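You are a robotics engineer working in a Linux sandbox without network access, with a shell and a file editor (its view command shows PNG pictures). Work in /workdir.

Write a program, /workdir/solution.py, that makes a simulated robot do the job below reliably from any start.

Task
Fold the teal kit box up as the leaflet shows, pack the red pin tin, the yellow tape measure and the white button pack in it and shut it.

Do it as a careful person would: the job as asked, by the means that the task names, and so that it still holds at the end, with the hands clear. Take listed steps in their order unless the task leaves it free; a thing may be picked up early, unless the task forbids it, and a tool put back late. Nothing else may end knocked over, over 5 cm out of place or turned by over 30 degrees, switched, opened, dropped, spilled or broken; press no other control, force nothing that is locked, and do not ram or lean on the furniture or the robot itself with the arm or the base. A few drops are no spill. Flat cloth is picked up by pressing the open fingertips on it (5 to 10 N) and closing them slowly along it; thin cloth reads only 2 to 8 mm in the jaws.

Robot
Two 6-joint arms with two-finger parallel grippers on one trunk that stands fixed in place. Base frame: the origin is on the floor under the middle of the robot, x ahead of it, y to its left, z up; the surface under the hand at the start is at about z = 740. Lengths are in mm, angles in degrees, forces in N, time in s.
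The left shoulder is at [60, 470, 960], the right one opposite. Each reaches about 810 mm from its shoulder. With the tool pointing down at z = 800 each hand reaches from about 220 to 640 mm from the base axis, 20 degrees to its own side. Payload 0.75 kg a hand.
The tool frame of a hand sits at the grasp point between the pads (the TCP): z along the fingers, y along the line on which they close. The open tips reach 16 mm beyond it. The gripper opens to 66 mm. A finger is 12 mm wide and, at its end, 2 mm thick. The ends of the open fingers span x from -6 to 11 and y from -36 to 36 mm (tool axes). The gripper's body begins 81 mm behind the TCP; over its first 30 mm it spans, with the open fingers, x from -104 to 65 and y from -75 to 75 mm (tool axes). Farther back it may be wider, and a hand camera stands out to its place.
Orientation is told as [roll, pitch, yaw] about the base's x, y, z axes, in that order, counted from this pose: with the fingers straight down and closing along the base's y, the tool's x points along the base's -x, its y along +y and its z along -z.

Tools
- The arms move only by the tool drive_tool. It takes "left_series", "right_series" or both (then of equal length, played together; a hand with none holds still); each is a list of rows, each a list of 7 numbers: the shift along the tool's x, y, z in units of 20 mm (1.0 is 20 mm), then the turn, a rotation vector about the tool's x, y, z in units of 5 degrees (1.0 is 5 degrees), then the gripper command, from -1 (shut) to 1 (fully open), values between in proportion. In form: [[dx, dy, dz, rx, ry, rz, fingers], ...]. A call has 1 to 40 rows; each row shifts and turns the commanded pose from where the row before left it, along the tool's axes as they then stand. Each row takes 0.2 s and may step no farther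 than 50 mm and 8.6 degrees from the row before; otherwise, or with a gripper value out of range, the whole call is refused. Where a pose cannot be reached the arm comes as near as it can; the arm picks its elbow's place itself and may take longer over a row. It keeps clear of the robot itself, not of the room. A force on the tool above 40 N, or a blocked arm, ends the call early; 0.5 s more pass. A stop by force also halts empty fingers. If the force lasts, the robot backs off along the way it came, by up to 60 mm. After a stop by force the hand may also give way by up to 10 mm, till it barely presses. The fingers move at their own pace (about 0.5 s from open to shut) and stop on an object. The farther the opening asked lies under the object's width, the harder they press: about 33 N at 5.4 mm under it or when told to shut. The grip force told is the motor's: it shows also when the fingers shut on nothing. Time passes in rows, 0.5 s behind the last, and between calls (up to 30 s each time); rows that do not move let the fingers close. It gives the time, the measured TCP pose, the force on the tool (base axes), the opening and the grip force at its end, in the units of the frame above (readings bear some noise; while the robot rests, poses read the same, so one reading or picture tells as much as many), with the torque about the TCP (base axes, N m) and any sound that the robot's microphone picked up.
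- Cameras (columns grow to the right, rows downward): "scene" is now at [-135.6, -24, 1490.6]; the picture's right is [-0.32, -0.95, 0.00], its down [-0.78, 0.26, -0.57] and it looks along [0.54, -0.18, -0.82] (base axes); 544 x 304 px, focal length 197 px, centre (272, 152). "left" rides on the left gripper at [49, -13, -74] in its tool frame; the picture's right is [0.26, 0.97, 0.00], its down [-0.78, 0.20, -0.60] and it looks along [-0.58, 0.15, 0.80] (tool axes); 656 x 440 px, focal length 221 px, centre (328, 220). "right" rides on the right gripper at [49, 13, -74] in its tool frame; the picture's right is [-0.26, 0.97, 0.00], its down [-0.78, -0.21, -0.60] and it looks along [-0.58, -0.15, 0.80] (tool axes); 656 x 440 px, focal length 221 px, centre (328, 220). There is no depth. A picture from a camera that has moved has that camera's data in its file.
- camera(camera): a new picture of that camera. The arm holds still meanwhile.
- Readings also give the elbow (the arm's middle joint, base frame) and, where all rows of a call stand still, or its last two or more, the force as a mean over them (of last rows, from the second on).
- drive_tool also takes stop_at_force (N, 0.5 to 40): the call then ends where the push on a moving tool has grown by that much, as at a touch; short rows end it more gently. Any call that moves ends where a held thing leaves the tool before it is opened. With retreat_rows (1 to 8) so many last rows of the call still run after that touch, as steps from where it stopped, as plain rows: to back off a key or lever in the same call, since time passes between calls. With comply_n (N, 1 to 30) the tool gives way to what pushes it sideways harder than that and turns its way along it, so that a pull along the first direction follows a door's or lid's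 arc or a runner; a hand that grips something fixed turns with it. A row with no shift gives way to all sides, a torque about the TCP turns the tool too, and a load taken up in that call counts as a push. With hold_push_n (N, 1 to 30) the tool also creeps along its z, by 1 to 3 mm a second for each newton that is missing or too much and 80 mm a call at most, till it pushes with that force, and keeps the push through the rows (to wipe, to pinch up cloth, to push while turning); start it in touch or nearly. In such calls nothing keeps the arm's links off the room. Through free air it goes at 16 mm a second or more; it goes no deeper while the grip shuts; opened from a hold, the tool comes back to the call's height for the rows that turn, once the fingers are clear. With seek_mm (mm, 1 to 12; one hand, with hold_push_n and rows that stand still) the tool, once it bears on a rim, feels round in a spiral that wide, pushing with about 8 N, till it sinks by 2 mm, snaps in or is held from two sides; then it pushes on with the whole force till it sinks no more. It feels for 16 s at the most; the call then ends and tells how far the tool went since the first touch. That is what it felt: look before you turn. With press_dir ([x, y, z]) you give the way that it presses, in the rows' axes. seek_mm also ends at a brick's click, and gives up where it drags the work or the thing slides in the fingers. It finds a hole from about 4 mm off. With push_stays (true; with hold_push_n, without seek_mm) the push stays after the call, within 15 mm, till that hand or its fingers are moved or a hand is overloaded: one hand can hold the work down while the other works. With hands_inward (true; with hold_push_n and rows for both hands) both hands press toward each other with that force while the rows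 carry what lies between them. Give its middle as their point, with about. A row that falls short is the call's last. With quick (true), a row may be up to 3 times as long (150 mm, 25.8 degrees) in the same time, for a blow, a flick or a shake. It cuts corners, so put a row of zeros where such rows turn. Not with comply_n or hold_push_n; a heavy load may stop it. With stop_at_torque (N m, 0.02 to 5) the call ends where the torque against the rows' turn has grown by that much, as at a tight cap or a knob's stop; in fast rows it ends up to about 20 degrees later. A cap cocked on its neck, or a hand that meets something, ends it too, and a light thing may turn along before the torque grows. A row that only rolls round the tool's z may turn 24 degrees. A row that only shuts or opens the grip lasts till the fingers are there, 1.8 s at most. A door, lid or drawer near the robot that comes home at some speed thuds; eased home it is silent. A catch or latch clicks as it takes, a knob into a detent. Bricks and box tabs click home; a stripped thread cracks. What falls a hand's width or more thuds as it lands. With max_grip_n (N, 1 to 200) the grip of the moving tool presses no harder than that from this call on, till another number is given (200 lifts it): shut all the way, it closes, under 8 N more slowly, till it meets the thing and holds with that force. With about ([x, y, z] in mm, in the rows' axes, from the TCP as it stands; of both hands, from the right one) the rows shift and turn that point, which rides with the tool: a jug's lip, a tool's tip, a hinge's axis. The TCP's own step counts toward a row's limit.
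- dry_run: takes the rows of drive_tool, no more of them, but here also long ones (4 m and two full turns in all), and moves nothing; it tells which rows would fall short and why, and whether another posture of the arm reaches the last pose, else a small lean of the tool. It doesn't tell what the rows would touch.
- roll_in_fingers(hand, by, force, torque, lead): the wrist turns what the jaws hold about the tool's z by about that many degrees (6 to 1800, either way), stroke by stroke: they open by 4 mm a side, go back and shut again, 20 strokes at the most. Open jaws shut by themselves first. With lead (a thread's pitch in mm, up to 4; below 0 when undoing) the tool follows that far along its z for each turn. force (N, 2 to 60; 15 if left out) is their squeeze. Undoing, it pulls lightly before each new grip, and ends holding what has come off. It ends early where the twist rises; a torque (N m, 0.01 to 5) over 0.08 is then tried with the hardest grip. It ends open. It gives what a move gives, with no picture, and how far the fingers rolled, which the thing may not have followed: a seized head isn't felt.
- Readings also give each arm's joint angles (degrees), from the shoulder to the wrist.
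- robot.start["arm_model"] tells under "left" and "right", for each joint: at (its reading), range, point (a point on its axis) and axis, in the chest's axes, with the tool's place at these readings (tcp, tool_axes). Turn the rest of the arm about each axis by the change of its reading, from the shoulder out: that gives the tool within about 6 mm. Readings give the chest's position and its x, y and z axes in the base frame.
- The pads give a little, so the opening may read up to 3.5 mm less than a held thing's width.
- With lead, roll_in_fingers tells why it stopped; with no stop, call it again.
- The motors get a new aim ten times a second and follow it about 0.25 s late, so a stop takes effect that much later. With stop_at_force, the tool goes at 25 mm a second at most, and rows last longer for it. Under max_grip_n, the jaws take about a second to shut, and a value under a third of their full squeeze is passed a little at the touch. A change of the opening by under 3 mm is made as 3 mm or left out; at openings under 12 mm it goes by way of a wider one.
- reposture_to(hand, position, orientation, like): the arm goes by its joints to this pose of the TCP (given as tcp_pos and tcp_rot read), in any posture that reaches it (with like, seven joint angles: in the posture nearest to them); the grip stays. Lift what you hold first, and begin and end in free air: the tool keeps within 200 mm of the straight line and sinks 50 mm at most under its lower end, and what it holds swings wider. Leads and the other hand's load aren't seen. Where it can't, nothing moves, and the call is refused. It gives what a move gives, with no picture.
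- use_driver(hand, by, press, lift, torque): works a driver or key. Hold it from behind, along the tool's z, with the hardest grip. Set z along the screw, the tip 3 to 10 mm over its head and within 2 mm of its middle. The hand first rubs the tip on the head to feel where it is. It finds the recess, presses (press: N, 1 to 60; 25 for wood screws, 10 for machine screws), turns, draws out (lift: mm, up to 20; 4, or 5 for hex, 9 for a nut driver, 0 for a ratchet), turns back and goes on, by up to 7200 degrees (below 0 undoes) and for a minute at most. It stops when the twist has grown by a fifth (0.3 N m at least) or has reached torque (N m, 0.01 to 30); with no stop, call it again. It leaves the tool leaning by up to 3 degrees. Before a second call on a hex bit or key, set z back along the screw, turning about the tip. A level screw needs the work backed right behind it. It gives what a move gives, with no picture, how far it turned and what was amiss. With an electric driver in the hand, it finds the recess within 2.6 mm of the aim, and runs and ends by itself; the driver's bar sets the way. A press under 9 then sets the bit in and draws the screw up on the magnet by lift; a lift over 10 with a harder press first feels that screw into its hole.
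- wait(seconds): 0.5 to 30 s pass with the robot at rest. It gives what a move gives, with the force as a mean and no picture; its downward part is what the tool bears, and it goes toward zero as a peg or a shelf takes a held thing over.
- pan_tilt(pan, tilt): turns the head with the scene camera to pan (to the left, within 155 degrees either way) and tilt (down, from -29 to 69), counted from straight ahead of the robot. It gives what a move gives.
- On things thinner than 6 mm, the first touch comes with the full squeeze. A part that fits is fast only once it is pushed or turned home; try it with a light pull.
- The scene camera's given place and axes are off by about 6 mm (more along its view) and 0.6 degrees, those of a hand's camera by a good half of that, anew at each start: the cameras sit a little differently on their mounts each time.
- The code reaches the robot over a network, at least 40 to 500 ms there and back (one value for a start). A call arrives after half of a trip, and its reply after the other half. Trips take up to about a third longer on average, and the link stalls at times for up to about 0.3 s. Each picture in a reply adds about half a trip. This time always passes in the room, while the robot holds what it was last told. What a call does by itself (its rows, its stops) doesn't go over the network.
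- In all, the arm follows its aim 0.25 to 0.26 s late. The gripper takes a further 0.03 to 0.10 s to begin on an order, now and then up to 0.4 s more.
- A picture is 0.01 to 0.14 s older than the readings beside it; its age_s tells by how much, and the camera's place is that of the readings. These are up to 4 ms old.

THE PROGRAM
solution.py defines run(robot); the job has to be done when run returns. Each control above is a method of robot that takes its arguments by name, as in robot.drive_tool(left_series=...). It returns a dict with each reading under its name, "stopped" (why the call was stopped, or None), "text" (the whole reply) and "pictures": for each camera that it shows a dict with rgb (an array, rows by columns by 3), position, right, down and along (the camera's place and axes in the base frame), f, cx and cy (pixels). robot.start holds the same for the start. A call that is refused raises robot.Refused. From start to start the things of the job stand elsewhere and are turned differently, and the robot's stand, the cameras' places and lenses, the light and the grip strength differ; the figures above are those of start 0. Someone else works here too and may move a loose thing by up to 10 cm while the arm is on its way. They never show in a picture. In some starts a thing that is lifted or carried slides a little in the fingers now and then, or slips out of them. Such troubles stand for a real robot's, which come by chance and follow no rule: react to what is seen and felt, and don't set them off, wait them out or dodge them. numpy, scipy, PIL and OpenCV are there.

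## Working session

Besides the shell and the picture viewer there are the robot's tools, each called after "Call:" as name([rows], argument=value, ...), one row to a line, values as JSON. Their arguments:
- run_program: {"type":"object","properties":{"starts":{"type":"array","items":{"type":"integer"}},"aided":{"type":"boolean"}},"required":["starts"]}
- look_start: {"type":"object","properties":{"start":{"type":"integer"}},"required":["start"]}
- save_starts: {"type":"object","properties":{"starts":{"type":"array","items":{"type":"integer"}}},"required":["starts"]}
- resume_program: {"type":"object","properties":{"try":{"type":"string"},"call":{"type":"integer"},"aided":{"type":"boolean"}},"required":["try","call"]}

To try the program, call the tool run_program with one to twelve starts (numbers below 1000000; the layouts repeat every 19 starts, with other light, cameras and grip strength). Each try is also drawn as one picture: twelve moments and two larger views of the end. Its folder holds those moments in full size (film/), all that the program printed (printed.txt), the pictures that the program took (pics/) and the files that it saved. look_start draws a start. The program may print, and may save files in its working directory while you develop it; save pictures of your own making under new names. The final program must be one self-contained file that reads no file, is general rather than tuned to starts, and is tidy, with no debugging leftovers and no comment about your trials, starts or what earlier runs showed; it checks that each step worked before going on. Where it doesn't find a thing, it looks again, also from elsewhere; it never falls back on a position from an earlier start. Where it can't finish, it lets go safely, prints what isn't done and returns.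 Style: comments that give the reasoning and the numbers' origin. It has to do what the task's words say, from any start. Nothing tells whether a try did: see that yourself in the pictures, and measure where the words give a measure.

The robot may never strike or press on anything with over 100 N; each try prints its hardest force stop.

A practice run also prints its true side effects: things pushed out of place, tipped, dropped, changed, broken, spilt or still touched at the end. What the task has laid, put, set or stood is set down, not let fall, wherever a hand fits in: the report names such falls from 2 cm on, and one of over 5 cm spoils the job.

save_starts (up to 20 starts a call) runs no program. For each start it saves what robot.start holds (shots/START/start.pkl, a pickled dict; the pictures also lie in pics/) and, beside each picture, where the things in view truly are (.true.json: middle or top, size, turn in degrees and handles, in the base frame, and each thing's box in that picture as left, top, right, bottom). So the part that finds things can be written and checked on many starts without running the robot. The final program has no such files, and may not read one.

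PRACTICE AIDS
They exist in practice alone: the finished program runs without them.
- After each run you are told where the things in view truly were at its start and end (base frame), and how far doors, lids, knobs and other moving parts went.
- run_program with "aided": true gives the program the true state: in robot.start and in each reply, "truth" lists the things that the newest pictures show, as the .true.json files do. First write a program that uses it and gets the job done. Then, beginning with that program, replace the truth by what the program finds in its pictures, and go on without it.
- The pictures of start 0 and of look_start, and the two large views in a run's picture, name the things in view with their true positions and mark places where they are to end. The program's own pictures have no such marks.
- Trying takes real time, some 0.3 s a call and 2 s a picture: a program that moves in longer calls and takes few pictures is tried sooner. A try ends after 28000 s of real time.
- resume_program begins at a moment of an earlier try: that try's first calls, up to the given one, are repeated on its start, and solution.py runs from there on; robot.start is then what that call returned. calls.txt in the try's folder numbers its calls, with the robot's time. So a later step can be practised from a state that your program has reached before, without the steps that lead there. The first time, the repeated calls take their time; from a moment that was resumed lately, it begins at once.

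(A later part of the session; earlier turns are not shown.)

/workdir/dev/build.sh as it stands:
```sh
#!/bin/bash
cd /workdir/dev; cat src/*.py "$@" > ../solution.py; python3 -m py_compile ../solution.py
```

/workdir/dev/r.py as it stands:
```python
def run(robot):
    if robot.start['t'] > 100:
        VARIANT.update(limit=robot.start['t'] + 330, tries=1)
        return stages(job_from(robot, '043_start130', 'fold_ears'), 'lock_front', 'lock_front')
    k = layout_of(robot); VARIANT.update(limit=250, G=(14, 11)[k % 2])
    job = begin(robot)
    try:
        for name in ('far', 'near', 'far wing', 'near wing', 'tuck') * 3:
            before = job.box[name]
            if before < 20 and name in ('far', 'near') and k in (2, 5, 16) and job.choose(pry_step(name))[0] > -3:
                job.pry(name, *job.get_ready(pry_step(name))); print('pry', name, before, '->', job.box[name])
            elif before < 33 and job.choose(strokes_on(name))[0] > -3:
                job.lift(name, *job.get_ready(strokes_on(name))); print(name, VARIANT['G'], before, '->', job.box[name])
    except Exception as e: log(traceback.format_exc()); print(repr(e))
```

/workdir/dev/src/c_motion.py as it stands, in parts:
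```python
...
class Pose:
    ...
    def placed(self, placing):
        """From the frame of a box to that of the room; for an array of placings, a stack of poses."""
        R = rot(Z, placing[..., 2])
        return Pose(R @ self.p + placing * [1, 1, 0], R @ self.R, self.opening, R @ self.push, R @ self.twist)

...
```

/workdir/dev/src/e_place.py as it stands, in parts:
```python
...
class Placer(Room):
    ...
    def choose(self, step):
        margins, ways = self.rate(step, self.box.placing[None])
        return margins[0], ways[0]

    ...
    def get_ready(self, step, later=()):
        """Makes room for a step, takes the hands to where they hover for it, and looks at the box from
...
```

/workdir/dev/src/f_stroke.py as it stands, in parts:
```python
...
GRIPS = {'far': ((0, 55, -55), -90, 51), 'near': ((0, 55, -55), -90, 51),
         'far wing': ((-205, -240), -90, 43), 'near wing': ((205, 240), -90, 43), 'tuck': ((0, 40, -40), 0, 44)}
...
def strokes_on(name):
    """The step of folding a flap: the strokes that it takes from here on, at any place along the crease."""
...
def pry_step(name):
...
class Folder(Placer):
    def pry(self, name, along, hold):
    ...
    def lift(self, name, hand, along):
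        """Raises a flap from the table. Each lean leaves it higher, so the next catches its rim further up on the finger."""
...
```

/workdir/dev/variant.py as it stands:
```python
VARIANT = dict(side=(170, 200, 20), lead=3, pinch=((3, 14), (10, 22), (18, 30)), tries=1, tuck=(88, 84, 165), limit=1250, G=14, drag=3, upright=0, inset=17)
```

```bash
cd /workdir/dev; ./build.sh spy.py truth.py variant.py r.py; sed -e '/^    save = lambda/,$d' stub.py > /tmp/st2.py; cat >> /tmp/st2.py <<'EOF'
    print(n, [(name, round(job.choose(strokes_on(name))[0])) for name in GRIPS], [(name, round(job.choose(pry_step(name))[0]), [round(w.gap) for w in pry_step(name)(job.box.placed(0*Z))]) for name in ('far','near')])
    if n == 5:
        for name in ('far', 'near'): job.pry(name, *job.get_ready(pry_step(name)))
        for name in ('far wing', 'tuck')*2: job.lift(name, *job.get_ready(strokes_on(name)))
        print(job.box.state, robot.t, job.slides)
EOF
python3 /tmp/st2.py 2 5 11 12 13 16 3 8
```

```text
2 [('far', -25), ('near', -3), ('far wing', 12), ('near wing', 12), ('tuck', 12)] [('far', -25, [7, -9, 7, -9, 7, -9]), ('near', -5, [7, -9, 7, -9, 7, -9])]
5 [('far', 1), ('near', 12), ('far wing', -10), ('near wing', 12), ('tuck', 12)] [('far', -19, [7, -9, 7, -9, 7, -9]), ('near', 7, [7, -9, 7, -9, 7, -9])]
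{'front': 0.0, 'top': 0.0, 'inner': 0.0, 'back': 0.0, 'lid': 0.0, 'tuck': np.float64(54.94378522945146), 'far': 39.6, 'far front ear': 0.0, 'far back ear': 0.0, 'far wing': np.float64(55.59441690153653), 'near': 39.6, 'near front ear': 0.0, 'near back ear': 0.0, 'near wing': 0.0, 'x': np.float64(396.0), 'y': np.float64(140.0), 'yaw': np.float64(0.0)} 203.09999999999994 [('slide', [378, 160, -5]), ('slide', [396, 140, 0])]
11 [('far', -17), ('near', 0), ('far wing', 12), ('near wing', 12), ('tuck', 12)] [('far', -25, [7, -9, 7, -9, 7, -9]), ('near', -14, [7, -9, 7, -9, 7, -9])]
12 [('far', 12), ('near', 5), ('far wing', 12), ('near wing', -25), ('tuck', 12)] [('far', -4, [7, -9, 7, -9, 7, -9]), ('near', 5, [7, -9, 7, -9, 7, -9])]
13 [('far', 0), ('near', -1), ('far wing', 12), ('near wing', 6), ('tuck', 12)] [('far', -13, [7, -9, 7, -9, 7, -9]), ('near', -12, [7, -9, 7, -9, 7, -9])]
16 [('far', 1), ('near', 12), ('far wing', -1), ('near wing', 12), ('tuck', 12)] [('far', -16, [7, -9, 7, -9, 7, -9]), ('near', -2, [7, -9, 7, -9, 7, -9])]
3 [('far', 12), ('near', -15), ('far wing', -5), ('near wing', -25), ('tuck', 12)] [('far', -3, [7, -9, 7, -9, 7, -9]), ('near', -24, [7, -9, 7, -9, 7, -9])]
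8 [('far', 12), ('near', -25), ('far wing', 12), ('near wing', -4), ('tuck', 12)] [('far', 7, [7, -9, 7, -9, 7, -9]), ('near', -25, [7, -9, 7, -9, 7, -9])]
```

```bash
cd /workdir/dev; sed -i 's/k in (2, 5, 16) and job.choose(pry_step(name))\[0\] > -3/k == 12 and job.choose(pry_step(name))[0] > -6/' r.py; sed -i "s/job.pry(name, \*job.get_ready(pry_step(name)))/w = job.choose(pry_step(name))[1]; [job.go(h, p[0].placed(job.box.placing)) for h, p in w.poses.items()]; job.pry(name, *w.settings)/" r.py; sed -i 's/G=(14, 11)\[k % 2\]/G=11 if k in (13, 8) else 14/' r.py; cat r.py; ./build.sh spy.py truth.py variant.py r.py
```

```text
def run(robot):
    if robot.start['t'] > 100:
        VARIANT.update(limit=robot.start['t'] + 330, tries=1)
        return stages(job_from(robot, '043_start130', 'fold_ears'), 'lock_front', 'lock_front')
    k = layout_of(robot); VARIANT.update(limit=250, G=11 if k in (13, 8) else 14)
    job = begin(robot)
    try:
        for name in ('far', 'near', 'far wing', 'near wing', 'tuck') * 3:
            before = job.box[name]
            if before < 20 and name in ('far', 'near') and k == 12 and job.choose(pry_step(name))[0] > -6:
                w = job.choose(pry_step(name))[1]; [job.go(h, p[0].placed(job.box.placing)) for h, p in w.poses.items()]; job.pry(name, *w.settings); print('pry', name, before, '->', job.box[name])
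            elif before < 33 and job.choose(strokes_on(name))[0] > -3:
                job.lift(name, *job.get_ready(strokes_on(name))); print(name, VARIANT['G'], before, '->', job.box[name])
    except Exception as e: log(traceback.format_exc()); print(repr(e))
```

Call:
resume_program(try="043_start130", call=293, aided=true)

```text
start 130: the program ran to its end; ended at 889 s after 193 calls; force stops 0; side effects: none; picture: runs/046_start130/film.png
truly, at the start (base frame, mm): teal kit box middle [385.0, 117.0, 741.0], turned -4.0 degrees; red pin tin middle [295.0, -157.0, 759.0], turned -118.0 degrees; teal kit box inside top [385.0, 119.0, 743.0], turned -4.0 degrees; yellow tape measure middle [372.0, -203.0, 758.0], turned -141.0 degrees; white button pack middle [449.0, -249.0, 759.0], turned -125.0 degrees; notions board middle [372.0, -203.0, 744.0], turned -121.0 degrees; teal kit box inner wall middle [373.0, -42.0, 741.0], turned to -0.0 degrees (shut 90.0, open 0.0); teal kit box left side middle [270.0, 126.0, 741.0], turned to 0.0 degrees (shut 90.0, open 0.0); teal kit box wall top middle [375.0, -14.0, 741.0], turned to -0.0 degrees (shut 90.0, open 0.0); teal kit box left front ear middle [263.0, 24.0, 741.0], turned to -0.0 degrees (shut 90.0, open 0.0); teal kit box front wall middle [377.0, 15.0, 741.0], turned to -0.0 degrees (shut 90.0, open 0.0); teal kit box left back ear middle [278.0, 227.0, 741.0], turned to 0.0 degrees (shut 90.0, open 0.0); teal kit box back wall middle [393.0, 219.0, 741.0], turned to -0.0 degrees (shut 90.0, open 0.0); teal kit box right front ear middle [491.0, 6.0, 741.0], turned to -0.0 degrees (shut 90.0, open 0.0); teal kit box right side middle [499.0, 108.0, 741.0], turned to 0.0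 degrees (shut 90.0, open 0.0); teal kit box left lid wing middle [296.0, 327.0, 741.0], turned to 0.0 degrees (shut 90.0, open 0.0)
truly, at the end (base frame, mm): teal kit box middle [347.0, 80.0, 742.0], turned 23.0 degrees; red pin tin middle [295.0, -157.0, 759.0], turned -118.0 degrees; teal kit box inside top [347.0, 82.0, 743.0], turned 23.0 degrees; yellow tape measure middle [372.0, -203.0, 758.0], turned -141.0 degrees; white button pack middle [449.0, -249.0, 759.0], turned -125.0 degrees; teal kit box right back ear middle [374.0, 180.0, 768.0], turned to 73.4 degrees (shut 90.0, open 0.0); teal kit box left back ear middle [257.0, 129.0, 770.0], turned to 76.1 degrees (shut 90.0, open 0.0); teal kit box back wall middle [308.0, 175.0, 742.0], turned to -0.0 degrees (shut 90.0, open 0.0); teal kit box wall top middle [389.0, -20.0, 785.0], turned to 33.5 degrees (shut 90.0, open 0.0); teal kit box right side middle [431.0, 115.0, 767.0], turned to 87.0 degrees (shut 90.0, open 0.0); teal kit box left side middle [263.0, 45.0, 767.0], turned to 84.2 degrees (shut 90.0, open 0.0); teal kit box inner wall middle [380.0, 2.0, 798.0], turned to 71.5 degrees (shut 90.0, open 0.0); teal kit box front wall middle [383.0, -5.0, 762.0], turned to 51.9 degrees (shut 90.0, open 0.0); teal kit box right front ear middle [433.0, 34.0, 769.0], turned to 85.0 degrees (shut 90.0, open 0.0); teal kit box left front ear middle [319.0, -12.0, 770.0], turned to 87.8 degrees (shut 90.0, open 0.0); teal kit box lid middle [270.0, 264.0, 741.0], turned to -0.0 degrees (shut 90.0, open 0.0)
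truly, parts that move: teal kit box inner wall turns from 90 (shut) to 0 (open) degrees: -0 at the start, -0 to 121.3 on the way, 71.5 at the end; teal kit box left side turns from 90 (shut) to 0 (open) degrees: 0 at the start, 0 to 87.9 on the way, 84.2 at the end; teal kit box wall top turns from 90 (shut) to 0 (open) degrees: -0 at the start, -0 to 59.8 on the way, 33.5 at the end; teal kit box left front ear turns from 90 (shut) to 0 (open) degrees: -0 at the start, -0 to 102.9 on the way, 87.8 at the end; teal kit box front wall turns from 90 (shut) to 0 (open) degrees: -0 at the start, -0 to 91.8 on the way, 51.9 at the end; teal kit box left back ear turns from 90 (shut) to 0 (open) degrees: 0 at the start, 0 to 76.6 on the way, 76.1 at the end; teal kit box back wall turns from 90 (shut) to 0 (open) degrees: -0 at the start, -0.5 to 0.9 on the way, -0 at the end; teal kit box right front ear turns from 90 (shut) to 0 (open) degrees: -0 at the start, -0 to 106.6 on the way, 85 at the end
failed in lock_front Failed('the front wall does not lock')
x=347 y=80 yaw=23 in=71.5 N=84.2 to=33.5 Nf=87.8 fr=51.9 Nb=76.1 Ff=85 F=87 Fb=73.4
```

Call:
run_program(starts=[157,164,146,168,141], aided=true)

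```text
start 157: the program ran to its end; ended at 251 s after 146 calls; force stops 1, the hardest at 46 N; side effects: none; picture: runs/047_start157/film.png
truly, at the start (base frame, mm): teal kit box middle [403.0, 144.0, 741.0], turned -7.0 degrees; red pin tin middle [632.0, -187.0, 759.0], turned 81.0 degrees; teal kit box inside top [403.0, 146.0, 743.0], turned -7.0 degrees; yellow tape measure middle [544.0, -169.0, 758.0], turned 58.0 degrees; white button pack middle [456.0, -151.0, 759.0], turned 74.0 degrees; teal kit box left side middle [289.0, 159.0, 741.0], turned to 0.0 degrees (shut 90.0, open 0.0); teal kit box left front ear middle [276.0, 57.0, 741.0], turned to -0.0 degrees (shut 90.0, open 0.0); teal kit box front wall middle [390.0, 43.0, 741.0], turned to -0.0 degrees (shut 90.0, open 0.0); teal kit box wall top middle [386.0, 14.0, 741.0], turned to -0.0 degrees (shut 90.0, open 0.0); teal kit box left back ear middle [302.0, 260.0, 741.0], turned to 0.0 degrees (shut 90.0, open 0.0); teal kit box back wall middle [416.0, 245.0, 741.0], turned to -0.0 degrees (shut 90.0, open 0.0); teal kit box inner wall middle [382.0, -14.0, 741.0], turned to -0.0 degrees (shut 90.0, open 0.0); teal kit box right side middle [516.0, 129.0, 741.0], turned to 0.0 degrees (shut 90.0, open 0.0); teal kit box right front ear middle [503.0, 28.0, 741.0], turned to -0.0 degrees (shut 90.0, open 0.0); teal kit box right back ear middle [529.0, 230.0, 741.0], turned to 0.0 degrees (shut 90.0, open 0.0); teal kit box left lid wing middle [326.0, 358.0, 741.0], turned to 0.0 degrees (shut 90.0, open 0.0)
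truly, at the end (base frame, mm): teal kit box middle [373.0, 146.0, 742.0], turned -3.0 degrees; red pin tin middle [632.0, -187.0, 759.0], turned 81.0 degrees; teal kit box inside top [373.0, 147.0, 743.0], turned -3.0 degrees; yellow tape measure middle [544.0, -169.0, 758.0], turned 58.0 degrees; white button pack middle [456.0, -151.0, 759.0], turned 74.0 degrees; teal kit box left lid wing middle [280.0, 353.0, 742.0], turned to 0.2 degrees (shut 90.0, open 0.0); teal kit box left back ear middle [265.0, 253.0, 744.0], turned to 0.0 degrees (shut 90.0, open 0.0); teal kit box lid middle [384.0, 345.0, 741.0], turned to 0.0 degrees (shut 90.0, open 0.0); teal kit box lid flap middle [389.0, 437.0, 742.0], turned to 0.1 degrees (shut 90.0, open 0.0); teal kit box back wall middle [379.0, 248.0, 742.0], turned to -0.0 degrees (shut 90.0, open 0.0); teal kit box left side middle [259.0, 152.0, 744.0], turned to 5.9 degrees (shut 90.0, open 0.0); teal kit box right lid wing middle [487.0, 342.0, 748.0], turned to 18.7 degrees (shut 90.0, open 0.0); teal kit box right back ear middle [493.0, 241.0, 743.0], turned to 0.0 degrees (shut 90.0, open 0.0); teal kit box right side middle [488.0, 139.0, 743.0], turned to 2.9 degrees (shut 90.0, open 0.0); teal kit box left front ear middle [254.0, 50.0, 744.0], turned to 0.0 degrees (shut 90.0, open 0.0); teal kit box front wall middle [368.0, 44.0, 742.0], turned to 0.0 degrees (shut 90.0, open 0.0)
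truly, parts that move: teal kit box left side turns from 90 (shut) to 0 (open) degrees: 0 at the start, 0 to 6.9 on the way, 5.9 at the end; teal kit box left front ear turns from 90 (shut) to 0 (open) degrees: -0 at the start, -0 to -0 on the way, 0 at the end; teal kit box front wall turns from 90 (shut) to 0 (open) degrees: -0 at the start, -0 to 0.1 on the way, 0 at the end; teal kit box wall top turns from 90 (shut) to 0 (open) degrees: -0 at the start, -0 to -0 on the way, 0 at the end; teal kit box left back ear turns from 90 (shut) to 0 (open) degrees: 0 at the start, 0 to 0 on the way, 0 at the end; teal kit box back wall turns from 90 (shut) to 0 (open) degrees: -0 at the start, -0.1 to 0.4 on the way, -0 at the end; teal kit box inner wall turns from 90 (shut) to 0 (open) degrees: -0 at the start, -0 to -0 on the way, 0 at the end; teal kit box right side turns from 90 (shut) to 0 (open) degrees: 0 at the start, 0 to 3.3 on the way, 2.9 at the end
far 14 0.0 -> 0.1
near 14 0.0 -> 0.1
far wing 14 0.0 -> 3.4
near wing 14 0.0 -> 0.0
tuck 14 0.1 -> 0.1
far 14 0.1 -> 2.9
near 14 0.1 -> 5.7
far wing 14 3.4 -> 18.7
RuntimeError('time cap')

start 164: the program ran to its end; ended at 251 s after 126 calls; force stops 1, the hardest at 44 N; side effects: none; picture: runs/047_start164/film.png
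truly, at the start (base frame, mm): teal kit box middle [381.0, 90.0, 741.0], turned 17.0 degrees; red pin tin middle [402.0, -267.0, 759.0], turned -68.0 degrees; teal kit box inside top [381.0, 91.0, 743.0], turned 17.0 degrees; yellow tape measure middle [487.0, -237.0, 758.0], turned -91.0 degrees; white button pack middle [572.0, -207.0, 759.0], turned -75.0 degrees; teal kit box front wall middle [410.0, -8.0, 741.0], turned to -0.0 degrees (shut 90.0, open 0.0); teal kit box left side middle [271.0, 57.0, 741.0], turned to 0.0 degrees (shut 90.0, open 0.0); teal kit box left front ear middle [301.0, -42.0, 741.0], turned to -0.0 degrees (shut 90.0, open 0.0); teal kit box wall top middle [419.0, -36.0, 741.0], turned to -0.0 degrees (shut 90.0, open 0.0); notions board middle [487.0, -237.0, 744.0], turned -71.0 degrees; teal kit box inner wall middle [427.0, -63.0, 741.0], turned to -0.0 degrees (shut 90.0, open 0.0); teal kit box back wall middle [352.0, 188.0, 741.0], turned to -0.0 degrees (shut 90.0, open 0.0); teal kit box left back ear middle [242.0, 154.0, 741.0], turned to 0.0 degrees (shut 90.0, open 0.0); teal kit box right side middle [491.0, 123.0, 741.0], turned to -0.0 degrees (shut 90.0, open 0.0); teal kit box right front ear middle [520.0, 24.0, 741.0], turned to -0.0 degrees (shut 90.0, open 0.0); teal kit box right back ear middle [461.0, 220.0, 741.0], turned to 0.0 degrees (shut 90.0, open 0.0)
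truly, at the end (base frame, mm): teal kit box middle [357.0, 73.0, 742.0], turned 13.0 degrees; red pin tin middle [402.0, -267.0, 759.0], turned -68.0 degrees; teal kit box inside top [356.0, 75.0, 743.0], turned 13.0 degrees; yellow tape measure middle [487.0, -237.0, 758.0], turned -91.0 degrees; white button pack middle [572.0, -207.0, 759.0], turned -75.0 degrees; teal kit box right lid wing middle [409.0, 293.0, 752.0], turned to 31.6 degrees (shut 90.0, open 0.0); teal kit box right back ear middle [445.0, 198.0, 742.0], turned to 0.1 degrees (shut 90.0, open 0.0); teal kit box lid middle [312.0, 267.0, 741.0], turned to 0.1 degrees (shut 90.0, open 0.0); teal kit box back wall middle [333.0, 173.0, 742.0], turned to -0.1 degrees (shut 90.0, open 0.0); teal kit box lid flap middle [291.0, 357.0, 742.0], turned to 0.1 degrees (shut 90.0, open 0.0); teal kit box right side middle [468.0, 99.0, 742.0], turned to 0.9 degrees (shut 90.0, open 0.0); teal kit box left lid wing middle [210.0, 247.0, 742.0], turned to 0.1 degrees (shut 90.0, open 0.0); teal kit box left back ear middle [222.0, 146.0, 742.0], turned to 0.1 degrees (shut 90.0, open 0.0); box leaflet middle [677.0, 108.0, 873.0], turned -88.0 degrees; teal kit box right front ear middle [491.0, -1.0, 742.0], turned to 0.0 degrees (shut 90.0, open 0.0); teal kit box left side middle [245.0, 47.0, 742.0], turned to 0.1 degrees (shut 90.0, open 0.0)
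truly, parts that move: teal kit box front wall turns from 90 (shut) to 0 (open) degrees: -0 at the start, -0 to 0.1 on the way, -0 at the end; teal kit box left side turns from 90 (shut) to 0 (open) degrees: 0 at the start, 0 to 0.1 on the way, 0.1 at the end; teal kit box left front ear turns from 90 (shut) to 0 (open) degrees: -0 at the start, -0 to -0 on the way, 0 at the end; teal kit box wall top turns from 90 (shut) to 0 (open) degrees: -0 at the start, -0 to 0.1 on the way, 0.1 at the end; teal kit box inner wall turns from 90 (shut) to 0 (open) degrees: -0 at the start, -0 to -0 on the way, 0 at the end; teal kit box back wall turns from 90 (shut) to 0 (open) degrees: -0 at the start, -0.1 to -0 on the way, -0.1 at the end; teal kit box left back ear turns from 90 (shut) to 0 (open) degrees: 0 at the start, 0 to 0.1 on the way, 0.1 at the end; teal kit box right side turns from 90 (shut) to 0 (open) degrees: -0 at the start, -0 to 0.9 on the way, 0.9 at the end
pry far -0.0 -> 0.4
far wing 14 0.0 -> 3.6
tuck 14 0.0 -> 0.0
pry far 0.4 -> 0.9
RuntimeError('time cap')

start 146: the program ran to its end; ended at 250 s after 123 calls; force stops 0; side effects: kit box right side is still touched; picture: runs/047_start146/film.png
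truly, at the start (base frame, mm): teal kit box middle [374.0, 157.0, 741.0], turned 1.0 degrees; red pin tin middle [496.0, -124.0, 759.0], turned 105.0 degrees; teal kit box inside top [374.0, 159.0, 743.0], turned 1.0 degrees; yellow tape measure middle [408.0, -142.0, 758.0], turned 82.0 degrees; white button pack middle [320.0, -161.0, 759.0], turned 98.0 degrees; notions board middle [408.0, -142.0, 744.0], turned 102.0 degrees; teal kit box back wall middle [372.0, 259.0, 741.0], turned to -0.0 degrees (shut 90.0, open 0.0); teal kit box right side middle [488.0, 159.0, 741.0], turned to 0.0 degrees (shut 90.0, open 0.0); teal kit box left side middle [259.0, 155.0, 741.0], turned to 0.0 degrees (shut 90.0, open 0.0); teal kit box right back ear middle [487.0, 260.0, 741.0], turned to 0.0 degrees (shut 90.0, open 0.0); teal kit box left back ear middle [258.0, 257.0, 741.0], turned to 0.0 degrees (shut 90.0, open 0.0); teal kit box front wall middle [376.0, 55.0, 741.0], turned to -0.0 degrees (shut 90.0, open 0.0); box leaflet middle [630.0, 180.0, 873.0], turned -90.0 degrees; teal kit box lid middle [371.0, 356.0, 741.0], turned to 0.0 degrees (shut 90.0, open 0.0); teal kit box wall top middle [376.0, 26.0, 741.0], turned to -0.0 degrees (shut 90.0, open 0.0); teal kit box inner wall middle [376.0, -3.0, 741.0], turned to -0.0 degrees (shut 90.0, open 0.0)
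truly, at the end (base frame, mm): teal kit box middle [348.0, 142.0, 741.0], turned 6.0 degrees; red pin tin middle [496.0, -124.0, 759.0], turned 105.0 degrees; teal kit box inside top [348.0, 144.0, 743.0], turned 6.0 degrees; yellow tape measure middle [408.0, -142.0, 758.0], turned 82.0 degrees; white button pack middle [320.0, -161.0, 759.0], turned 98.0 degrees; teal kit box right side middle [431.0, 150.0, 767.0], turned to 102.8 degrees (shut 90.0, open 0.0); teal kit box right front ear middle [441.0, 48.0, 766.0], turned to -0.0 degrees (shut 90.0, open 0.0); teal kit box right back ear middle [422.0, 251.0, 766.0], turned to 0.0 degrees (shut 90.0, open 0.0); teal kit box front wall middle [358.0, 40.0, 742.0], turned to 0.1 degrees (shut 90.0, open 0.0); teal kit box back wall middle [339.0, 244.0, 742.0], turned to 0.0 degrees (shut 90.0, open 0.0); teal kit box wall top middle [361.0, 12.0, 742.0], turned to -0.0 degrees (shut 90.0, open 0.0); teal kit box inner wall middle [364.0, -17.0, 742.0], turned to -0.0 degrees (shut 90.0, open 0.0); teal kit box left side middle [234.0, 131.0, 742.0], turned to 0.0 degrees (shut 90.0, open 0.0); box leaflet middle [630.0, 180.0, 873.0], turned -90.0 degrees; teal kit box right lid wing middle [432.0, 354.0, 745.0], turned to 9.6 degrees (shut 90.0, open 0.0); teal kit box left front ear middle [244.0, 29.0, 742.0], turned to 0.0 degrees (shut 90.0, open 0.0)
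truly, parts that move: teal kit box back wall turns from 90 (shut) to 0 (open) degrees: -0 at the start, -0.1 to 0.4 on the way, 0 at the end; teal kit box right side turns from 90 (shut) to 0 (open) degrees: 0 at the start, 0 to 102.8 on the way, 102.8 at the end; teal kit box left side turns from 90 (shut) to 0 (open) degrees: 0 at the start, 0 to 0 on the way, 0 at the end; teal kit box right back ear turns from 90 (shut) to 0 (open) degrees: 0 at the start, 0 to 0 on the way, 0 at the end; teal kit box left back ear turns from 90 (shut) to 0 (open) degrees: 0 at the start, 0 to 0 on the way, 0 at the end; teal kit box front wall turns from 90 (shut) to 0 (open) degrees: -0 at the start, -0 to 0.1 on the way, 0.1 at the end; teal kit box lid turns from 90 (shut) to 0 (open) degrees: 0 at the start, 0 to 0.5 on the way, -0 at the end; teal kit box wall top turns from 90 (shut) to 0 (open) degrees: -0 at the start, -0 to -0 on the way, -0 at the end
far 11 0.0 -> 6.6
far wing 11 0.2 -> 9.4
tuck 11 0.1 -> 24.2
far 11 6.6 -> 30.6
far wing 11 9.4 -> 9.5
tuck 11 24.3 -> 52.4
RuntimeError('time cap')

start 168: the program ran to its end; ended at 251 s after 128 calls; force stops 0; side effects: kit box lid is still touched; picture: runs/047_start168/film.png
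truly, at the start (base frame, mm): teal kit box middle [385.0, 117.0, 741.0], turned -4.0 degrees; red pin tin middle [295.0, -157.0, 759.0], turned -118.0 degrees; teal kit box inside top [385.0, 119.0, 743.0], turned -4.0 degrees; yellow tape measure middle [372.0, -203.0, 758.0], turned -141.0 degrees; white button pack middle [450.0, -249.0, 759.0], turned -125.0 degrees; notions board middle [372.0, -203.0, 744.0], turned -121.0 degrees; teal kit box left side middle [270.0, 126.0, 741.0], turned to 0.0 degrees (shut 90.0, open 0.0); teal kit box front wall middle [377.0, 15.0, 741.0], turned to -0.0 degrees (shut 90.0, open 0.0); teal kit box left front ear middle [263.0, 24.0, 741.0], turned to -0.0 degrees (shut 90.0, open 0.0); teal kit box wall top middle [375.0, -14.0, 741.0], turned to -0.0 degrees (shut 90.0, open 0.0); teal kit box back wall middle [392.0, 219.0, 741.0], turned to -0.0 degrees (shut 90.0, open 0.0); teal kit box inner wall middle [373.0, -42.0, 741.0], turned to -0.0 degrees (shut 90.0, open 0.0); teal kit box left back ear middle [278.0, 227.0, 741.0], turned to 0.0 degrees (shut 90.0, open 0.0); teal kit box right side middle [499.0, 109.0, 741.0], turned to 0.0 degrees (shut 90.0, open 0.0); teal kit box right front ear middle [491.0, 6.0, 741.0], turned to -0.0 degrees (shut 90.0, open 0.0); teal kit box right back ear middle [507.0, 210.0, 741.0], turned to 0.0 degrees (shut 90.0, open 0.0)
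truly, at the end (base frame, mm): teal kit box middle [353.0, 108.0, 742.0], turned 0.0 degrees; red pin tin middle [295.0, -157.0, 759.0], turned -118.0 degrees; teal kit box inside top [353.0, 109.0, 743.0], turned 0.0 degrees; yellow tape measure middle [372.0, -203.0, 758.0], turned -141.0 degrees; white button pack middle [450.0, -249.0, 759.0], turned -125.0 degrees; teal kit box right lid wing middle [457.0, 310.0, 747.0], turned to 15.8 degrees (shut 90.0, open 0.0); teal kit box lid middle [353.0, 307.0, 741.0], turned to 0.0 degrees (shut 90.0, open 0.0); teal kit box right back ear middle [467.0, 209.0, 745.0], turned to 0.0 degrees (shut 90.0, open 0.0); teal kit box lid flap middle [354.0, 399.0, 745.0], turned to 9.7 degrees (shut 90.0, open 0.0); teal kit box back wall middle [353.0, 210.0, 742.0], turned to -0.0 degrees (shut 90.0, open 0.0); teal kit box left lid wing middle [253.0, 310.0, 752.0], turned to 34.1 degrees (shut 90.0, open 0.0); teal kit box right side middle [467.0, 107.0, 745.0], turned to 7.8 degrees (shut 90.0, open 0.0); teal kit box left back ear middle [239.0, 210.0, 744.0], turned to 0.0 degrees (shut 90.0, open 0.0); box leaflet middle [629.0, 148.0, 873.0], turned -92.0 degrees; teal kit box left side middle [238.0, 108.0, 744.0], turned to 5.3 degrees (shut 90.0, open 0.0); notions board middle [372.0, -203.0, 744.0], turned -121.0 degrees
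truly, parts that move: teal kit box left side turns from 90 (shut) to 0 (open) degrees: 0 at the start, 0 to 5.9 on the way, 5.3 at the end; teal kit box front wall turns from 90 (shut) to 0 (open) degrees: -0 at the start, -0 to 0.1 on the way, 0.1 at the end; teal kit box left front ear turns from 90 (shut) to 0 (open) degrees: -0 at the start, -0 to -0 on the way, -0 at the end; teal kit box wall top turns from 90 (shut) to 0 (open) degrees: -0 at the start, -0 to 0.1 on the way, 0.1 at the end; teal kit box back wall turns from 90 (shut) to 0 (open) degrees: -0 at the start, -0.1 to -0 on the way, -0 at the end; teal kit box inner wall turns from 90 (shut) to 0 (open) degrees: -0 at the start, -0 to -0 on the way, -0 at the end; teal kit box left back ear turns from 90 (shut) to 0 (open) degrees: 0 at the start, 0 to 0 on the way, 0 at the end; teal kit box right side turns from 90 (shut) to 0 (open) degrees: 0 at the start, 0 to 27.6 on the way, 7.8 at the end
near 14 0.0 -> 5.0
far wing 14 0.0 -> 8.4
near wing 14 0.1 -> 34.2
tuck 14 0.1 -> 9.7
far 14 0.3 -> 7.8
RuntimeError('time cap')

start 141: the program ran to its end; ended at 252 s after 124 calls; force stops 0; side effects: kit box is still touched; picture: runs/047_start141/film.png
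truly, at the start (base frame, mm): teal kit box middle [341.0, 162.0, 741.0], turned -5.0 degrees; red pin tin middle [404.0, -143.0, 759.0], turned 151.0 degrees; teal kit box inside top [341.0, 163.0, 743.0], turned -5.0 degrees; yellow tape measure middle [357.0, -219.0, 758.0], turned 128.0 degrees; white button pack middle [310.0, -296.0, 759.0], turned 144.0 degrees; teal kit box front wall middle [331.0, 60.0, 741.0], turned to -0.0 degrees (shut 90.0, open 0.0); teal kit box wall top middle [329.0, 31.0, 741.0], turned to -0.0 degrees (shut 90.0, open 0.0); teal kit box inner wall middle [326.0, 3.0, 741.0], turned to -0.0 degrees (shut 90.0, open 0.0); teal kit box right front ear middle [445.0, 49.0, 741.0], turned to -0.0 degrees (shut 90.0, open 0.0); teal kit box right side middle [455.0, 151.0, 741.0], turned to 0.0 degrees (shut 90.0, open 0.0); teal kit box left front ear middle [217.0, 70.0, 741.0], turned to -0.0 degrees (shut 90.0, open 0.0); teal kit box left side middle [226.0, 172.0, 741.0], turned to 0.0 degrees (shut 90.0, open 0.0); notions board middle [357.0, -219.0, 744.0], turned 148.0 degrees; teal kit box back wall middle [350.0, 264.0, 741.0], turned to -0.0 degrees (shut 90.0, open 0.0); teal kit box right back ear middle [464.0, 253.0, 741.0], turned to 0.0 degrees (shut 90.0, open 0.0); teal kit box left back ear middle [236.0, 273.0, 741.0], turned to 0.0 degrees (shut 90.0, open 0.0)
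truly, at the end (base frame, mm): teal kit box middle [325.0, 150.0, 741.0], turned -2.0 degrees; red pin tin middle [404.0, -143.0, 759.0], turned 151.0 degrees; teal kit box inside top [325.0, 152.0, 743.0], turned -2.0 degrees; yellow tape measure middle [357.0, -219.0, 758.0], turned 128.0 degrees; white button pack middle [310.0, -296.0, 759.0], turned 144.0 degrees; teal kit box right side middle [437.0, 147.0, 753.0], turned to 26.4 degrees (shut 90.0, open 0.0); teal kit box right front ear middle [434.0, 44.0, 753.0], turned to 0.0 degrees (shut 90.0, open 0.0); teal kit box right back ear middle [440.0, 248.0, 753.0], turned to 0.0 degrees (shut 90.0, open 0.0); teal kit box front wall middle [322.0, 48.0, 742.0], turned to 0.0 degrees (shut 90.0, open 0.0); teal kit box back wall middle [329.0, 253.0, 741.0], turned to 0.0 degrees (shut 90.0, open 0.0); teal kit box wall top middle [321.0, 19.0, 742.0], turned to -0.0 degrees (shut 90.0, open 0.0); teal kit box inner wall middle [320.0, -9.0, 742.0], turned to -0.0 degrees (shut 90.0, open 0.0); box leaflet middle [620.0, 153.0, 873.0], turned -91.0 degrees; teal kit box right lid wing middle [436.0, 349.0, 743.0], turned to 4.9 degrees (shut 90.0, open 0.0); teal kit box left side middle [211.0, 154.0, 742.0], turned to 0.0 degrees (shut 90.0, open 0.0); teal kit box lid middle [332.0, 349.0, 741.0], turned to -0.0 degrees (shut 90.0, open 0.0)
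truly, parts that move: teal kit box front wall turns from 90 (shut) to 0 (open) degrees: -0 at the start, -0 to 0.1 on the way, 0 at the end; teal kit box wall top turns from 90 (shut) to 0 (open) degrees: -0 at the start, -0 to -0 on the way, -0 at the end; teal kit box inner wall turns from 90 (shut) to 0 (open) degrees: -0 at the start, -0 to -0 on the way, -0 at the end; teal kit box right front ear turns from 90 (shut) to 0 (open) degrees: -0 at the start, -0 to -0 on the way, 0 at the end; teal kit box right side turns from 90 (shut) to 0 (open) degrees: 0 at the start, 0 to 58.6 on the way, 26.4 at the end; teal kit box left front ear turns from 90 (shut) to 0 (open) degrees: -0 at the start, -0 to -0 on the way, -0 at the end; teal kit box left side turns from 90 (shut) to 0 (open) degrees: 0 at the start, 0 to 0 on the way, 0 at the end; teal kit box back wall turns from 90 (shut) to 0 (open) degrees: -0 at the start, -0 to 0.1 on the way, 0 at the end
far 11 0.0 -> 4.8
far wing 11 0.1 -> 4.7
tuck 11 0.0 -> 0.1
far 11 4.9 -> 26.4
far wing 11 4.7 -> 4.9
tuck 11 0.1 -> 0.1
RuntimeError('time cap')
```

```bash
cd /workdir/dev; ./lg 046 190 | sed -n '/crease_top/,$p' | grep -v " go \| slide \|margin" | head -120
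```

```text
>crease_top
 349 press l [0 36 7] e[0.5 -0.5 0.8] F[-1 5 24] o0 g26 | x=353 y=100 z=741
 350 crease_top r [1 -176 70] e[0.7 0.7 -0.7] F[1 1 2] o34 g0 | 
 351 crease_top r [-1 -111 26] e[-0.7 2.9 0.8] F[-6 -3 3] o34 g0 | 
 352 crease_top r [1 -114 26] e[1.3 -0.1 1.] F[1 0 3] o34 g0 | 
 353 crease_top r [1 -118 19] e[0.9 -0.7 0.1] F[1 1 1] o16 g2 | y=99 in=2.4 to=2.9 fr=31.6
 354 crease_top r [1 -123 15] e[1. -3.7 -3.8] F[-6 0 6] o16 g6 | in=13.5 to=21.5 fr=21.4
 ! 355 ['stopped in row 5 (right hand): the held thing left the tool; the commanded pose is now the measured one']
 356 crease_top r [2 -125 22] e[3.3 -6.4 1.3] F[-8 -5 5] o16 g3 | y=98 yaw=15 in=12.1 to=29.4 fr=28
 357 crease_top r [3 -128 19] e[3.3 -5.2 0.9] F[-7 -6 6] o15 g2 | z=742 to=52.6 fr=20.2
 358 crease_top r [3 -153 97] e[-0.7 0.6 1.] F[7 5 -3] o32 g0 | in=1.4 to=24 fr=29.3
 359 lock_front r [0 -180 130] e[0.5 -5.1 5.5] F[7 3 -2] o66 g0 | 
 360 let_go l [10 30 101] e[10.2 -5. 23.2] F[1 0 -4] o0 g25 | 
 -> 363 x=353 y=98 yaw=15 in=1.4 N=78.6 to=24 Nf=87.5 fr=29.3 Nb=76.4 Ff=83.4 F=84.8 Fb=73.7
>best_placing
<best_placing [336. 100. 25.] cpu 0.7
 -> 368 x=353 y=98 yaw=15 in=1.4 N=78.6 to=24 Nf=87.5 fr=29.3 Nb=76.4 Ff=83.4 F=84.8 Fb=73.7
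 -> 382 x=337 y=98 yaw=22 in=1.4 N=78.6 to=23.8 Nf=87.5 fr=29.3 Nb=76.4 Ff=83.3 F=84.8 Fb=73.7
>best_placing
<best_placing [336. 100. 25.] cpu 0.7
 -> 387 x=337 y=98 yaw=22 in=1.4 N=78.6 to=23.8 Nf=87.5 fr=29.3 Nb=76.4 Ff=83.3 F=84.8 Fb=73.7
 -> 398 x=338 y=101 yaw=24 in=1.3 N=78.6 to=23.8 Nf=87.5 fr=29.3 Nb=76.4 Ff=83.3 F=84.8 Fb=73.7
 -> 404 x=338 y=101 yaw=24 in=1.3 N=78.6 to=23.8 Nf=87.5 fr=29.3 Nb=76.4 Ff=83.3 F=84.8 Fb=73.7
>roll_front
 407 press l [0 34 7] e[-0.3 -2.1 0.8] F[-2 4 23] o0 g26 | x=339 y=100 z=741
 408 roll_front r [-1 -159 28] e[-1.4 2.1 -2.1] F[-7 -1 4] o45 g0 | 
 409 roll_front r [-1 -161 29] e[-0.7 0.9 -0.9] F[3 1 -4] o45 g0 | 
 410 roll_front r [-1 -131 51] e[-1.3 1.2 -3.3] F[0 -1 -5] o45 g0 | fr=51.9
 411 roll_front r [1 -104 64] e[0.9 0.1 -0.1] F[-1 -2 -3] o45 g0 | in=2.6 to=30.4 fr=69.4 Ff=86.1 F=83.8
 412 roll_front r [0 -77 66] e[0.4 -2.2 3.] F[-7 -5 3] o45 g0 | in=3.8 to=34 fr=84.6 Ff=88.7
 413 roll_front r [0 -62 57] e[-0.4 1.7 3.6] F[-5 -4 6] o46 g2 | in=14.3 N=80.3 to=46.3 Nf=99.7 fr=91.8 Ff=106.6
 414 roll_front r [0 -60 51] e[-0.5 0.8 3.] F[-7 -8 9] o42 g2 | in=22.8 N=82.8 to=57.4 Nf=102.9 Ff=104.9
 415 roll_front r [1 -60 47] e[0.6 -0.1 3.5] F[-13 -12 14] o39 g0 | in=53.1 to=46 Nf=100.9 Ff=102.6
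 416 roll_front r [2 -60 43] e[1.8 -0.6 3.6] F[-9 -11 19] o37 g2 | in=76.3 N=84 to=35.4 Nf=97.6 Ff=99.2 F=84.8
 417 roll_front r [-1 -63 27] e[-0.9 -1.4 -9.5] F[-9 -10 4] o32 g3 | in=89 N=86 to=52.1 Nf=92.7 fr=90.6 Ff=92.6 F=86.1
 418 roll_front r [-1 -65 27] e[-1.3 -0.4 -4.5] F[13 4 0] o28 g6 | in=94.4
 ! 419 ['stopped in row 1 (right hand): the held thing left the tool; the commanded pose is now the measured one']
 419 roll_front r [-1 -71 27] e[0. 0. 0.] F[-2 -2 4] o20 g2 | in=108.4 N=87.6 to=51.1 Nf=89.5 fr=89.2 Ff=89.5 F=87.6
 ! 420 ['stopped in row 1 (right hand): the held thing left the tool; the commanded pose is now the measured one']
 420 roll_front r [-3 -60 26] e[0. 0. 0.] F[-3 -2 -2] o11 g4 | x=333 y=112 z=742 in=120.6 to=53.2 fr=90.4
 422 roll_front r [-7 -63 25] e[-7. 8.9 -0.7] F[13 9 0] o8 g13 | x=330 y=108 to=57.5
 423 roll_front r [-8 -64 25] e[-7.7 8.1 -0.7] F[-4 -3 2] o8 g12 | to=58.6
 424 roll_front r [-8 -64 25] e[-7.7 8.1 -0.9] F[-7 -6 12] o8 g24 | 
 425 roll_front r [-8 -64 25] e[-7.6 8.1 -0.9] F[-6 -5 10] o8 g24 | 
 426 roll_front r [-7 -64 25] e[-7.5 8. -1.] F[-3 -2 20] o8 g24 | 
 427 roll_front r [-7 -64 25] e[-7.4 8.1 -1.] F[4 1 20] o8 g24 | to=59.8
 428 roll_front r [-14 -67 8] e[-4.9 -8.4 -16.9] F[13 8 -4] o50 g1 | x=332 y=96 in=70.6 N=84.3 to=33.2 Nf=87.8 fr=71.9 Ff=87.7
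 429 roll_front r [-7 -66 76] e[1.5 -7.9 -3.3] F[5 3 -3] o59 g0 | fr=52 Ff=84.9
 430 lock_front r [-2 -178 124] e[-2.3 -2.6 -1.2] F[8 2 -2] o65 g0 | 
 431 let_go l [5 26 101] e[5.5 -7.3 23.1] F[1 -2 -3] o0 g26 | 
 -> 434 x=332 y=96 yaw=24 in=70.5 N=84.2 to=33.1 Nf=87.8 fr=52 Nb=76.1 Ff=84.9 F=86.9 Fb=73.4
>best_placing
<best_placing [336. 100. 20.] cpu 0.7
 -> 439 x=332 y=96 yaw=24 in=70.5 N=84.2 to=33.1 Nf=87.8 fr=52 Nb=76.1 Ff=84.9 F=86.9 Fb=73.4
 -> 455 x=344 y=82 yaw=22 in=70.3 N=84.1 to=33.1 Nf=87.8 fr=51.4 Nb=76.1 Ff=84.8 F=86.8 Fb=73.4
 -> 461 x=344 y=82 yaw=22 in=70.3 N=84.1 to=33.1 Nf=87.7 fr=51.4 Nb=76.1 Ff=84.8 F=86.8 Fb=73.4
>roll_front
 464 press l [-1 33 7] e[-1.3 -3.4 1.] F[-1 2 21] o0 g25 | x=345 y=79 z=741
 465 roll_front r [-1 -84 54] e[-0.6 1. 0.4] F[-7 -3 3] o66 g0 | 
 466 roll_front r [-1 -72 58] e[-1.2 0.2 -3.9] F[-1 -2 -6] o66 g0 | fr=70.5 Ff=87 F=85.8
 467 roll_front r [1 -60 66] e[1.1 -0.3 0.3] F[-4 -6 -1] o66 g0 | Nf=92.3 fr=90.6 Ff=92.1
 468 roll_front r [-3 -63 32] e[-3.2 -2.7 -7.9] F[-8 -8 6] o37 g1 | in=90.6 to=38.9
 469 roll_front r [-3 -65 30] e[-2.7 -3.4 -6.7] F[-14 -14 1] o32 g4 | in=99.2
 470 roll_front r [-1 -66 30] e[-1.2 -1.9 -1.9] F[-4 -8 4] o28 g7 | x=346 y=80 in=103.7 N=85.5 to=40.2
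 471 roll_front r [1 -69 30] e[0.8 -0.6 2.2] F[9 0 3] o20 g13 | x=347 y=81 yaw=23 in=111 to=43 Nf=91.2
 472 roll_front r [1 -71 30] e[0.6 1.4 4.1] F[0 -6 3] o17 g16 | in=114.1 N=86.7 to=46.2 Ff=90.8
 474 roll_front r [1 -74 28] e[1.4 -1.8 2.7] F[0 -6 10] o10 g12 | in=121.2 to=53.1 Nf=90 F=87.5
 475 roll_front r [2 -74 28] e[1.7 -1.8 2.6] F[-4 -8 12] o10 g12 | to=54.3
 476 roll_front r [2 -75 28] e[2.3 -2.6 2.1] F[-4 -10 20] o8 g17 | N=87.7 to=57.2
 477 roll_front r [2 -75 28] e[2.3 -2.8 1.9] F[-1 -7 19] o8 g19 | in=120.1 to=59.3
 478 roll_front r [2 -75 27] e[2.4 -2.8 1.8] F[-3 -8 28] o8 g34 | 
 479 roll_front r [2 -75 27] e[2.4 -2.8 1.8] F[1 -6 29] o8 g33 | 
 480 roll_front r [-5 -74 14] e[-3.9 5.1 -11.9] F[11 11 -4] o50 g1 | in=103.6 to=46.2 fr=88
 481 roll_front r [3 -79 77] e[3.3 -0. -3.9] F[1 0 -4] o59 g0 | in=71.5 N=84.2 to=33.5 Nf=87.8 fr=52
 482 lock_front r [0 -177 122] e[0. -2.1 -3.] F[9 2 -3] o66 g0 | 
 483 let_go l [7 35 79] e[6.5 1.6 1.5] F[1 -2 -3] o0 g26 | y=80 z=742
 -> 486 x=347 y=80 yaw=23 in=71.5 N=84.2 to=33.5 Nf=87.8 fr=51.9 Nb=76.1 Ff=85 F=87 Fb=73.4
Traceback (most recent call last):
 File "solution.py", line 1992, in stages
 getattr(job, name)(); save(job, name)
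 ~~~~~~~~~~~~~~~~~~^^
 File "solution.py", line 1595, in lock_front
 raise Failed('the front wall does not lock')
solmod.Failed: the front wall does not lock

failed in lock_front Failed('the front wall does not lock')
x=347 y=80 yaw=23 in=71.5 N=84.2 to=33.5 Nf=87.8 fr=51.9 Nb=76.1 Ff=85 F=87 Fb=73.4
```

```bash
cd /workdir/dev; ./lg 047_start164 190 | sed -n '/>pry/,$p' | head -22;  ./lg 047_start157 170 | grep -E "^>lift|catch_rim|lean_over|set_astride|!" | head -50
```

```text
>pry far 35
 30 go r [-31 37 15] e[-0.7 -1.1 -1.8] F[-8 -6 3] o0 g26 | 
 31 go r [-29 39 18] e[0.9 0.9 1.5] F[-4 -3 2] o0 g25 | 
 32 press r [-15 26 6] e[14.8 -12.1 -0.2] F[1 1 25] o0 g26 | 
 33 pry l [129 31 18] e[3.3 -4.3 3.9] F[0 -1 3] o39 g0 | 
 34 pry l [123 35 14] e[-2.2 0.4 0.4] F[-1 0 2] o39 g0 | 
 35 pry l [123 35 14] e[-1.8 0.2 0.3] F[-3 3 0] o39 g0 | 
 36 pry l [126 34 13] e[1.1 -1.3 -1.] F[6 -8 -2] o39 g0 | 
 37 pry l [124 37 12] e[-1.6 1.7 -1.4] F[3 -4 -2] o39 g0 | 
 38 pry l [115 30 6] e[-5.8 -5.4 2.6] F[18 0 6] o41 g6 | x=375 y=87
 39 pry l [68 13 18] e[-47.8 -22.4 -8.3] F[7 -10 -3] o39 g0 | x=358 y=80 yaw=16
 40 pry l [57 25 35] e[-18.9 -10. -3.1] F[6 -8 -4] o39 g0 | 
 41 pry l [115 35 38] e[-0.8 -0.3 1.3] F[-6 7 1] o39 g0 | 
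 42 pry l [126 36 80] e[0.4 0.6 -3.8] F[0 -1 -3] o39 g0 | 
 43 let_go r [-12 21 46] e[1.2 -2.9 -10.3] F[6 5 -6] o0 g26 | x=359 z=742
 -> 46 x=359 y=80 yaw=16
 margin pry_step -15.3
 margin strokes_on -3.3
 margin strokes_on 4.0
 margin strokes_on 4.0
 47 go r [-140 -385 243] e[-0.4 3.9 3.5] F[5 0 1] o66 g0 | 
 48 go l [98 203 83] e[-1.5 -1.6 2.2] F[5 -6 -2] o66 g0 | 
>lift far left 0
 37 set_astride l [111 0 1] e[0.4 0.2 0.3] F[-8 4 15] o66 g0 | 
 38 set_astride l [111 0 1] e[0.7 0.2 0.3] F[-1 1 23] o65 g0 | 
 39 catch_rim l [109 0 2] e[-0.4 0.5 -0.4] F[11 -5 14] o57 g6 | x=401 y=145 yaw=-8 F=2.3
 40 lean_over l [100 1 13] e[-5.9 1.1 -1.5] F[8 -3 11] o53 g0 | x=395 yaw=-7 F=0.1
>lift near left 0
 50 set_astride l [-112 1 2] e[-1.6 1. 0.9] F[-1 1 23] o66 g0 | 
 51 set_astride l [-112 1 2] e[-1.6 1. 1.1] F[2 -1 30] o66 g0 | 
 52 catch_rim l [-112 1 3] e[-2.6 0.9 0.3] F[-8 4 27] o54 g0 | z=741 N=1.8
 53 lean_over l [-109 2 14] e[-3.3 1.7 -0.9] F[-8 3 24] o53 g0 | 
>lift far wing left -205
 65 set_astride l [99 205 2] e[-0. 0.4 0.6] F[-6 1 18] o66 g0 | 
 66 set_astride l [99 205 1] e[-0.3 0.3 -0.1] F[7 0 15] o66 g0 | 
 67 catch_rim l [97 205 3] e[-1.1 0.2 -0.] F[10 1 15] o59 g14 | x=394 Fw=3.8
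 68 lean_over l [90 205 13] e[-3.7 -0.3 -0.9] F[9 1 14] o50 g0 | x=393 y=145
>lift near wing left 205
 79 set_astride l [-101 205 2] e[-1.6 0.3 1.] F[1 2 27] o66 g0 | 
 80 set_astride l [-101 205 2] e[-1.5 0.3 1.3] F[2 1 35] o66 g0 | 
 ! 81 ['stopped in row 2 (left hand): the force on the tool passed its limit at 46 N (the readings are from after the stop); the commanded pose is now the measured one']
 81 catch_rim l [-103 205 2] e[0. 0. 0.] F[-1 0 5] o61 g2 | 
>lift tuck left 0
 90 set_astride l [-1 286 2] e[-0.5 -0.2 0.9] F[-1 -2 20] o66 g0 | 
 91 set_astride l [0 287 2] e[-0.5 0.2 0.8] F[-2 -1 24] o65 g0 | 
 92 catch_rim l [0 287 3] e[0.2 2. 0.2] F[3 4 15] o55 g4 | x=392 tu=3.4
 93 lean_over l [-1 282 13] e[-0.9 0.3 -1.] F[-2 6 21] o51 g0 | x=393 y=144 tu=0.1
>lift far left 0
 106 set_astride l [112 -1 1] e[1.6 -1. -0.1] F[5 -2 18] o65 g0 | 
 107 set_astride l [112 -1 1] e[1.4 -0.8 0.4] F[-8 2 24] o66 g0 | 
 108 catch_rim l [109 0 2] e[-0.2 -0.3 -0.3] F[11 -4 18] o57 g7 | x=391 y=145 z=741 F=2.4
 109 lean_over l [103 0 13] e[-3. 0.4 -1.3] F[10 -3 14] o53 g0 | x=389 yaw=-6
>lift near left 55
 120 set_astride l [-111 55 2] e[-0.1 -0.1 1.1] F[2 -2 20] o65 g0 | 
 121 set_astride l [-111 55 2] e[-0.1 -0. 0.8] F[-2 1 24] o65 g0 | 
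 122 catch_rim l [-111 55 3] e[-1.4 0.1 0.2] F[-8 3 24] o57 g7 | z=741 N=2.2
 123 lean_over l [-106 56 14] e[0. 0.6 -1.] F[-6 0 18] o52 g0 | x=389 y=144 N=6.9
>lift far wing left -205
 135 set_astride l [101 205 2] e[1.5 0.3 0.5] F[-4 0 16] o66 g0 | 
 136 set_astride l [101 205 2] e[1.5 0.3 0.7] F[-6 1 23] o66 g0 | 
 137 catch_rim l [96 206 3] e[-1.7 0.6 0.2] F[9 -1 15] o54 g6 | x=388 Fw=5.9
 138 lean_over l [90 206 14] e[-3.5 0.6 -0.4] F[8 -1 12] o52 g4 | yaw=-5 Fw=35.6
 ! 139 ["left hand out of reach, approached as far as the arm can: row 3 (row 3: the arm can't take that pose from this posture; short by 9.0 mm and 3.0 degrees)"]
 139 lean_over l [88 206 17] e[0. 0. 0.] F[6 -1 7] o49 g3 | x=385 Fw=42.6
 ! 140 ["left hand out of reach, approached as far as the arm can: row 2 (row 2: the arm can't take that pose from this posture; short by 4.0 mm and 2.0 degrees)"]
>lift near wing left 205
```

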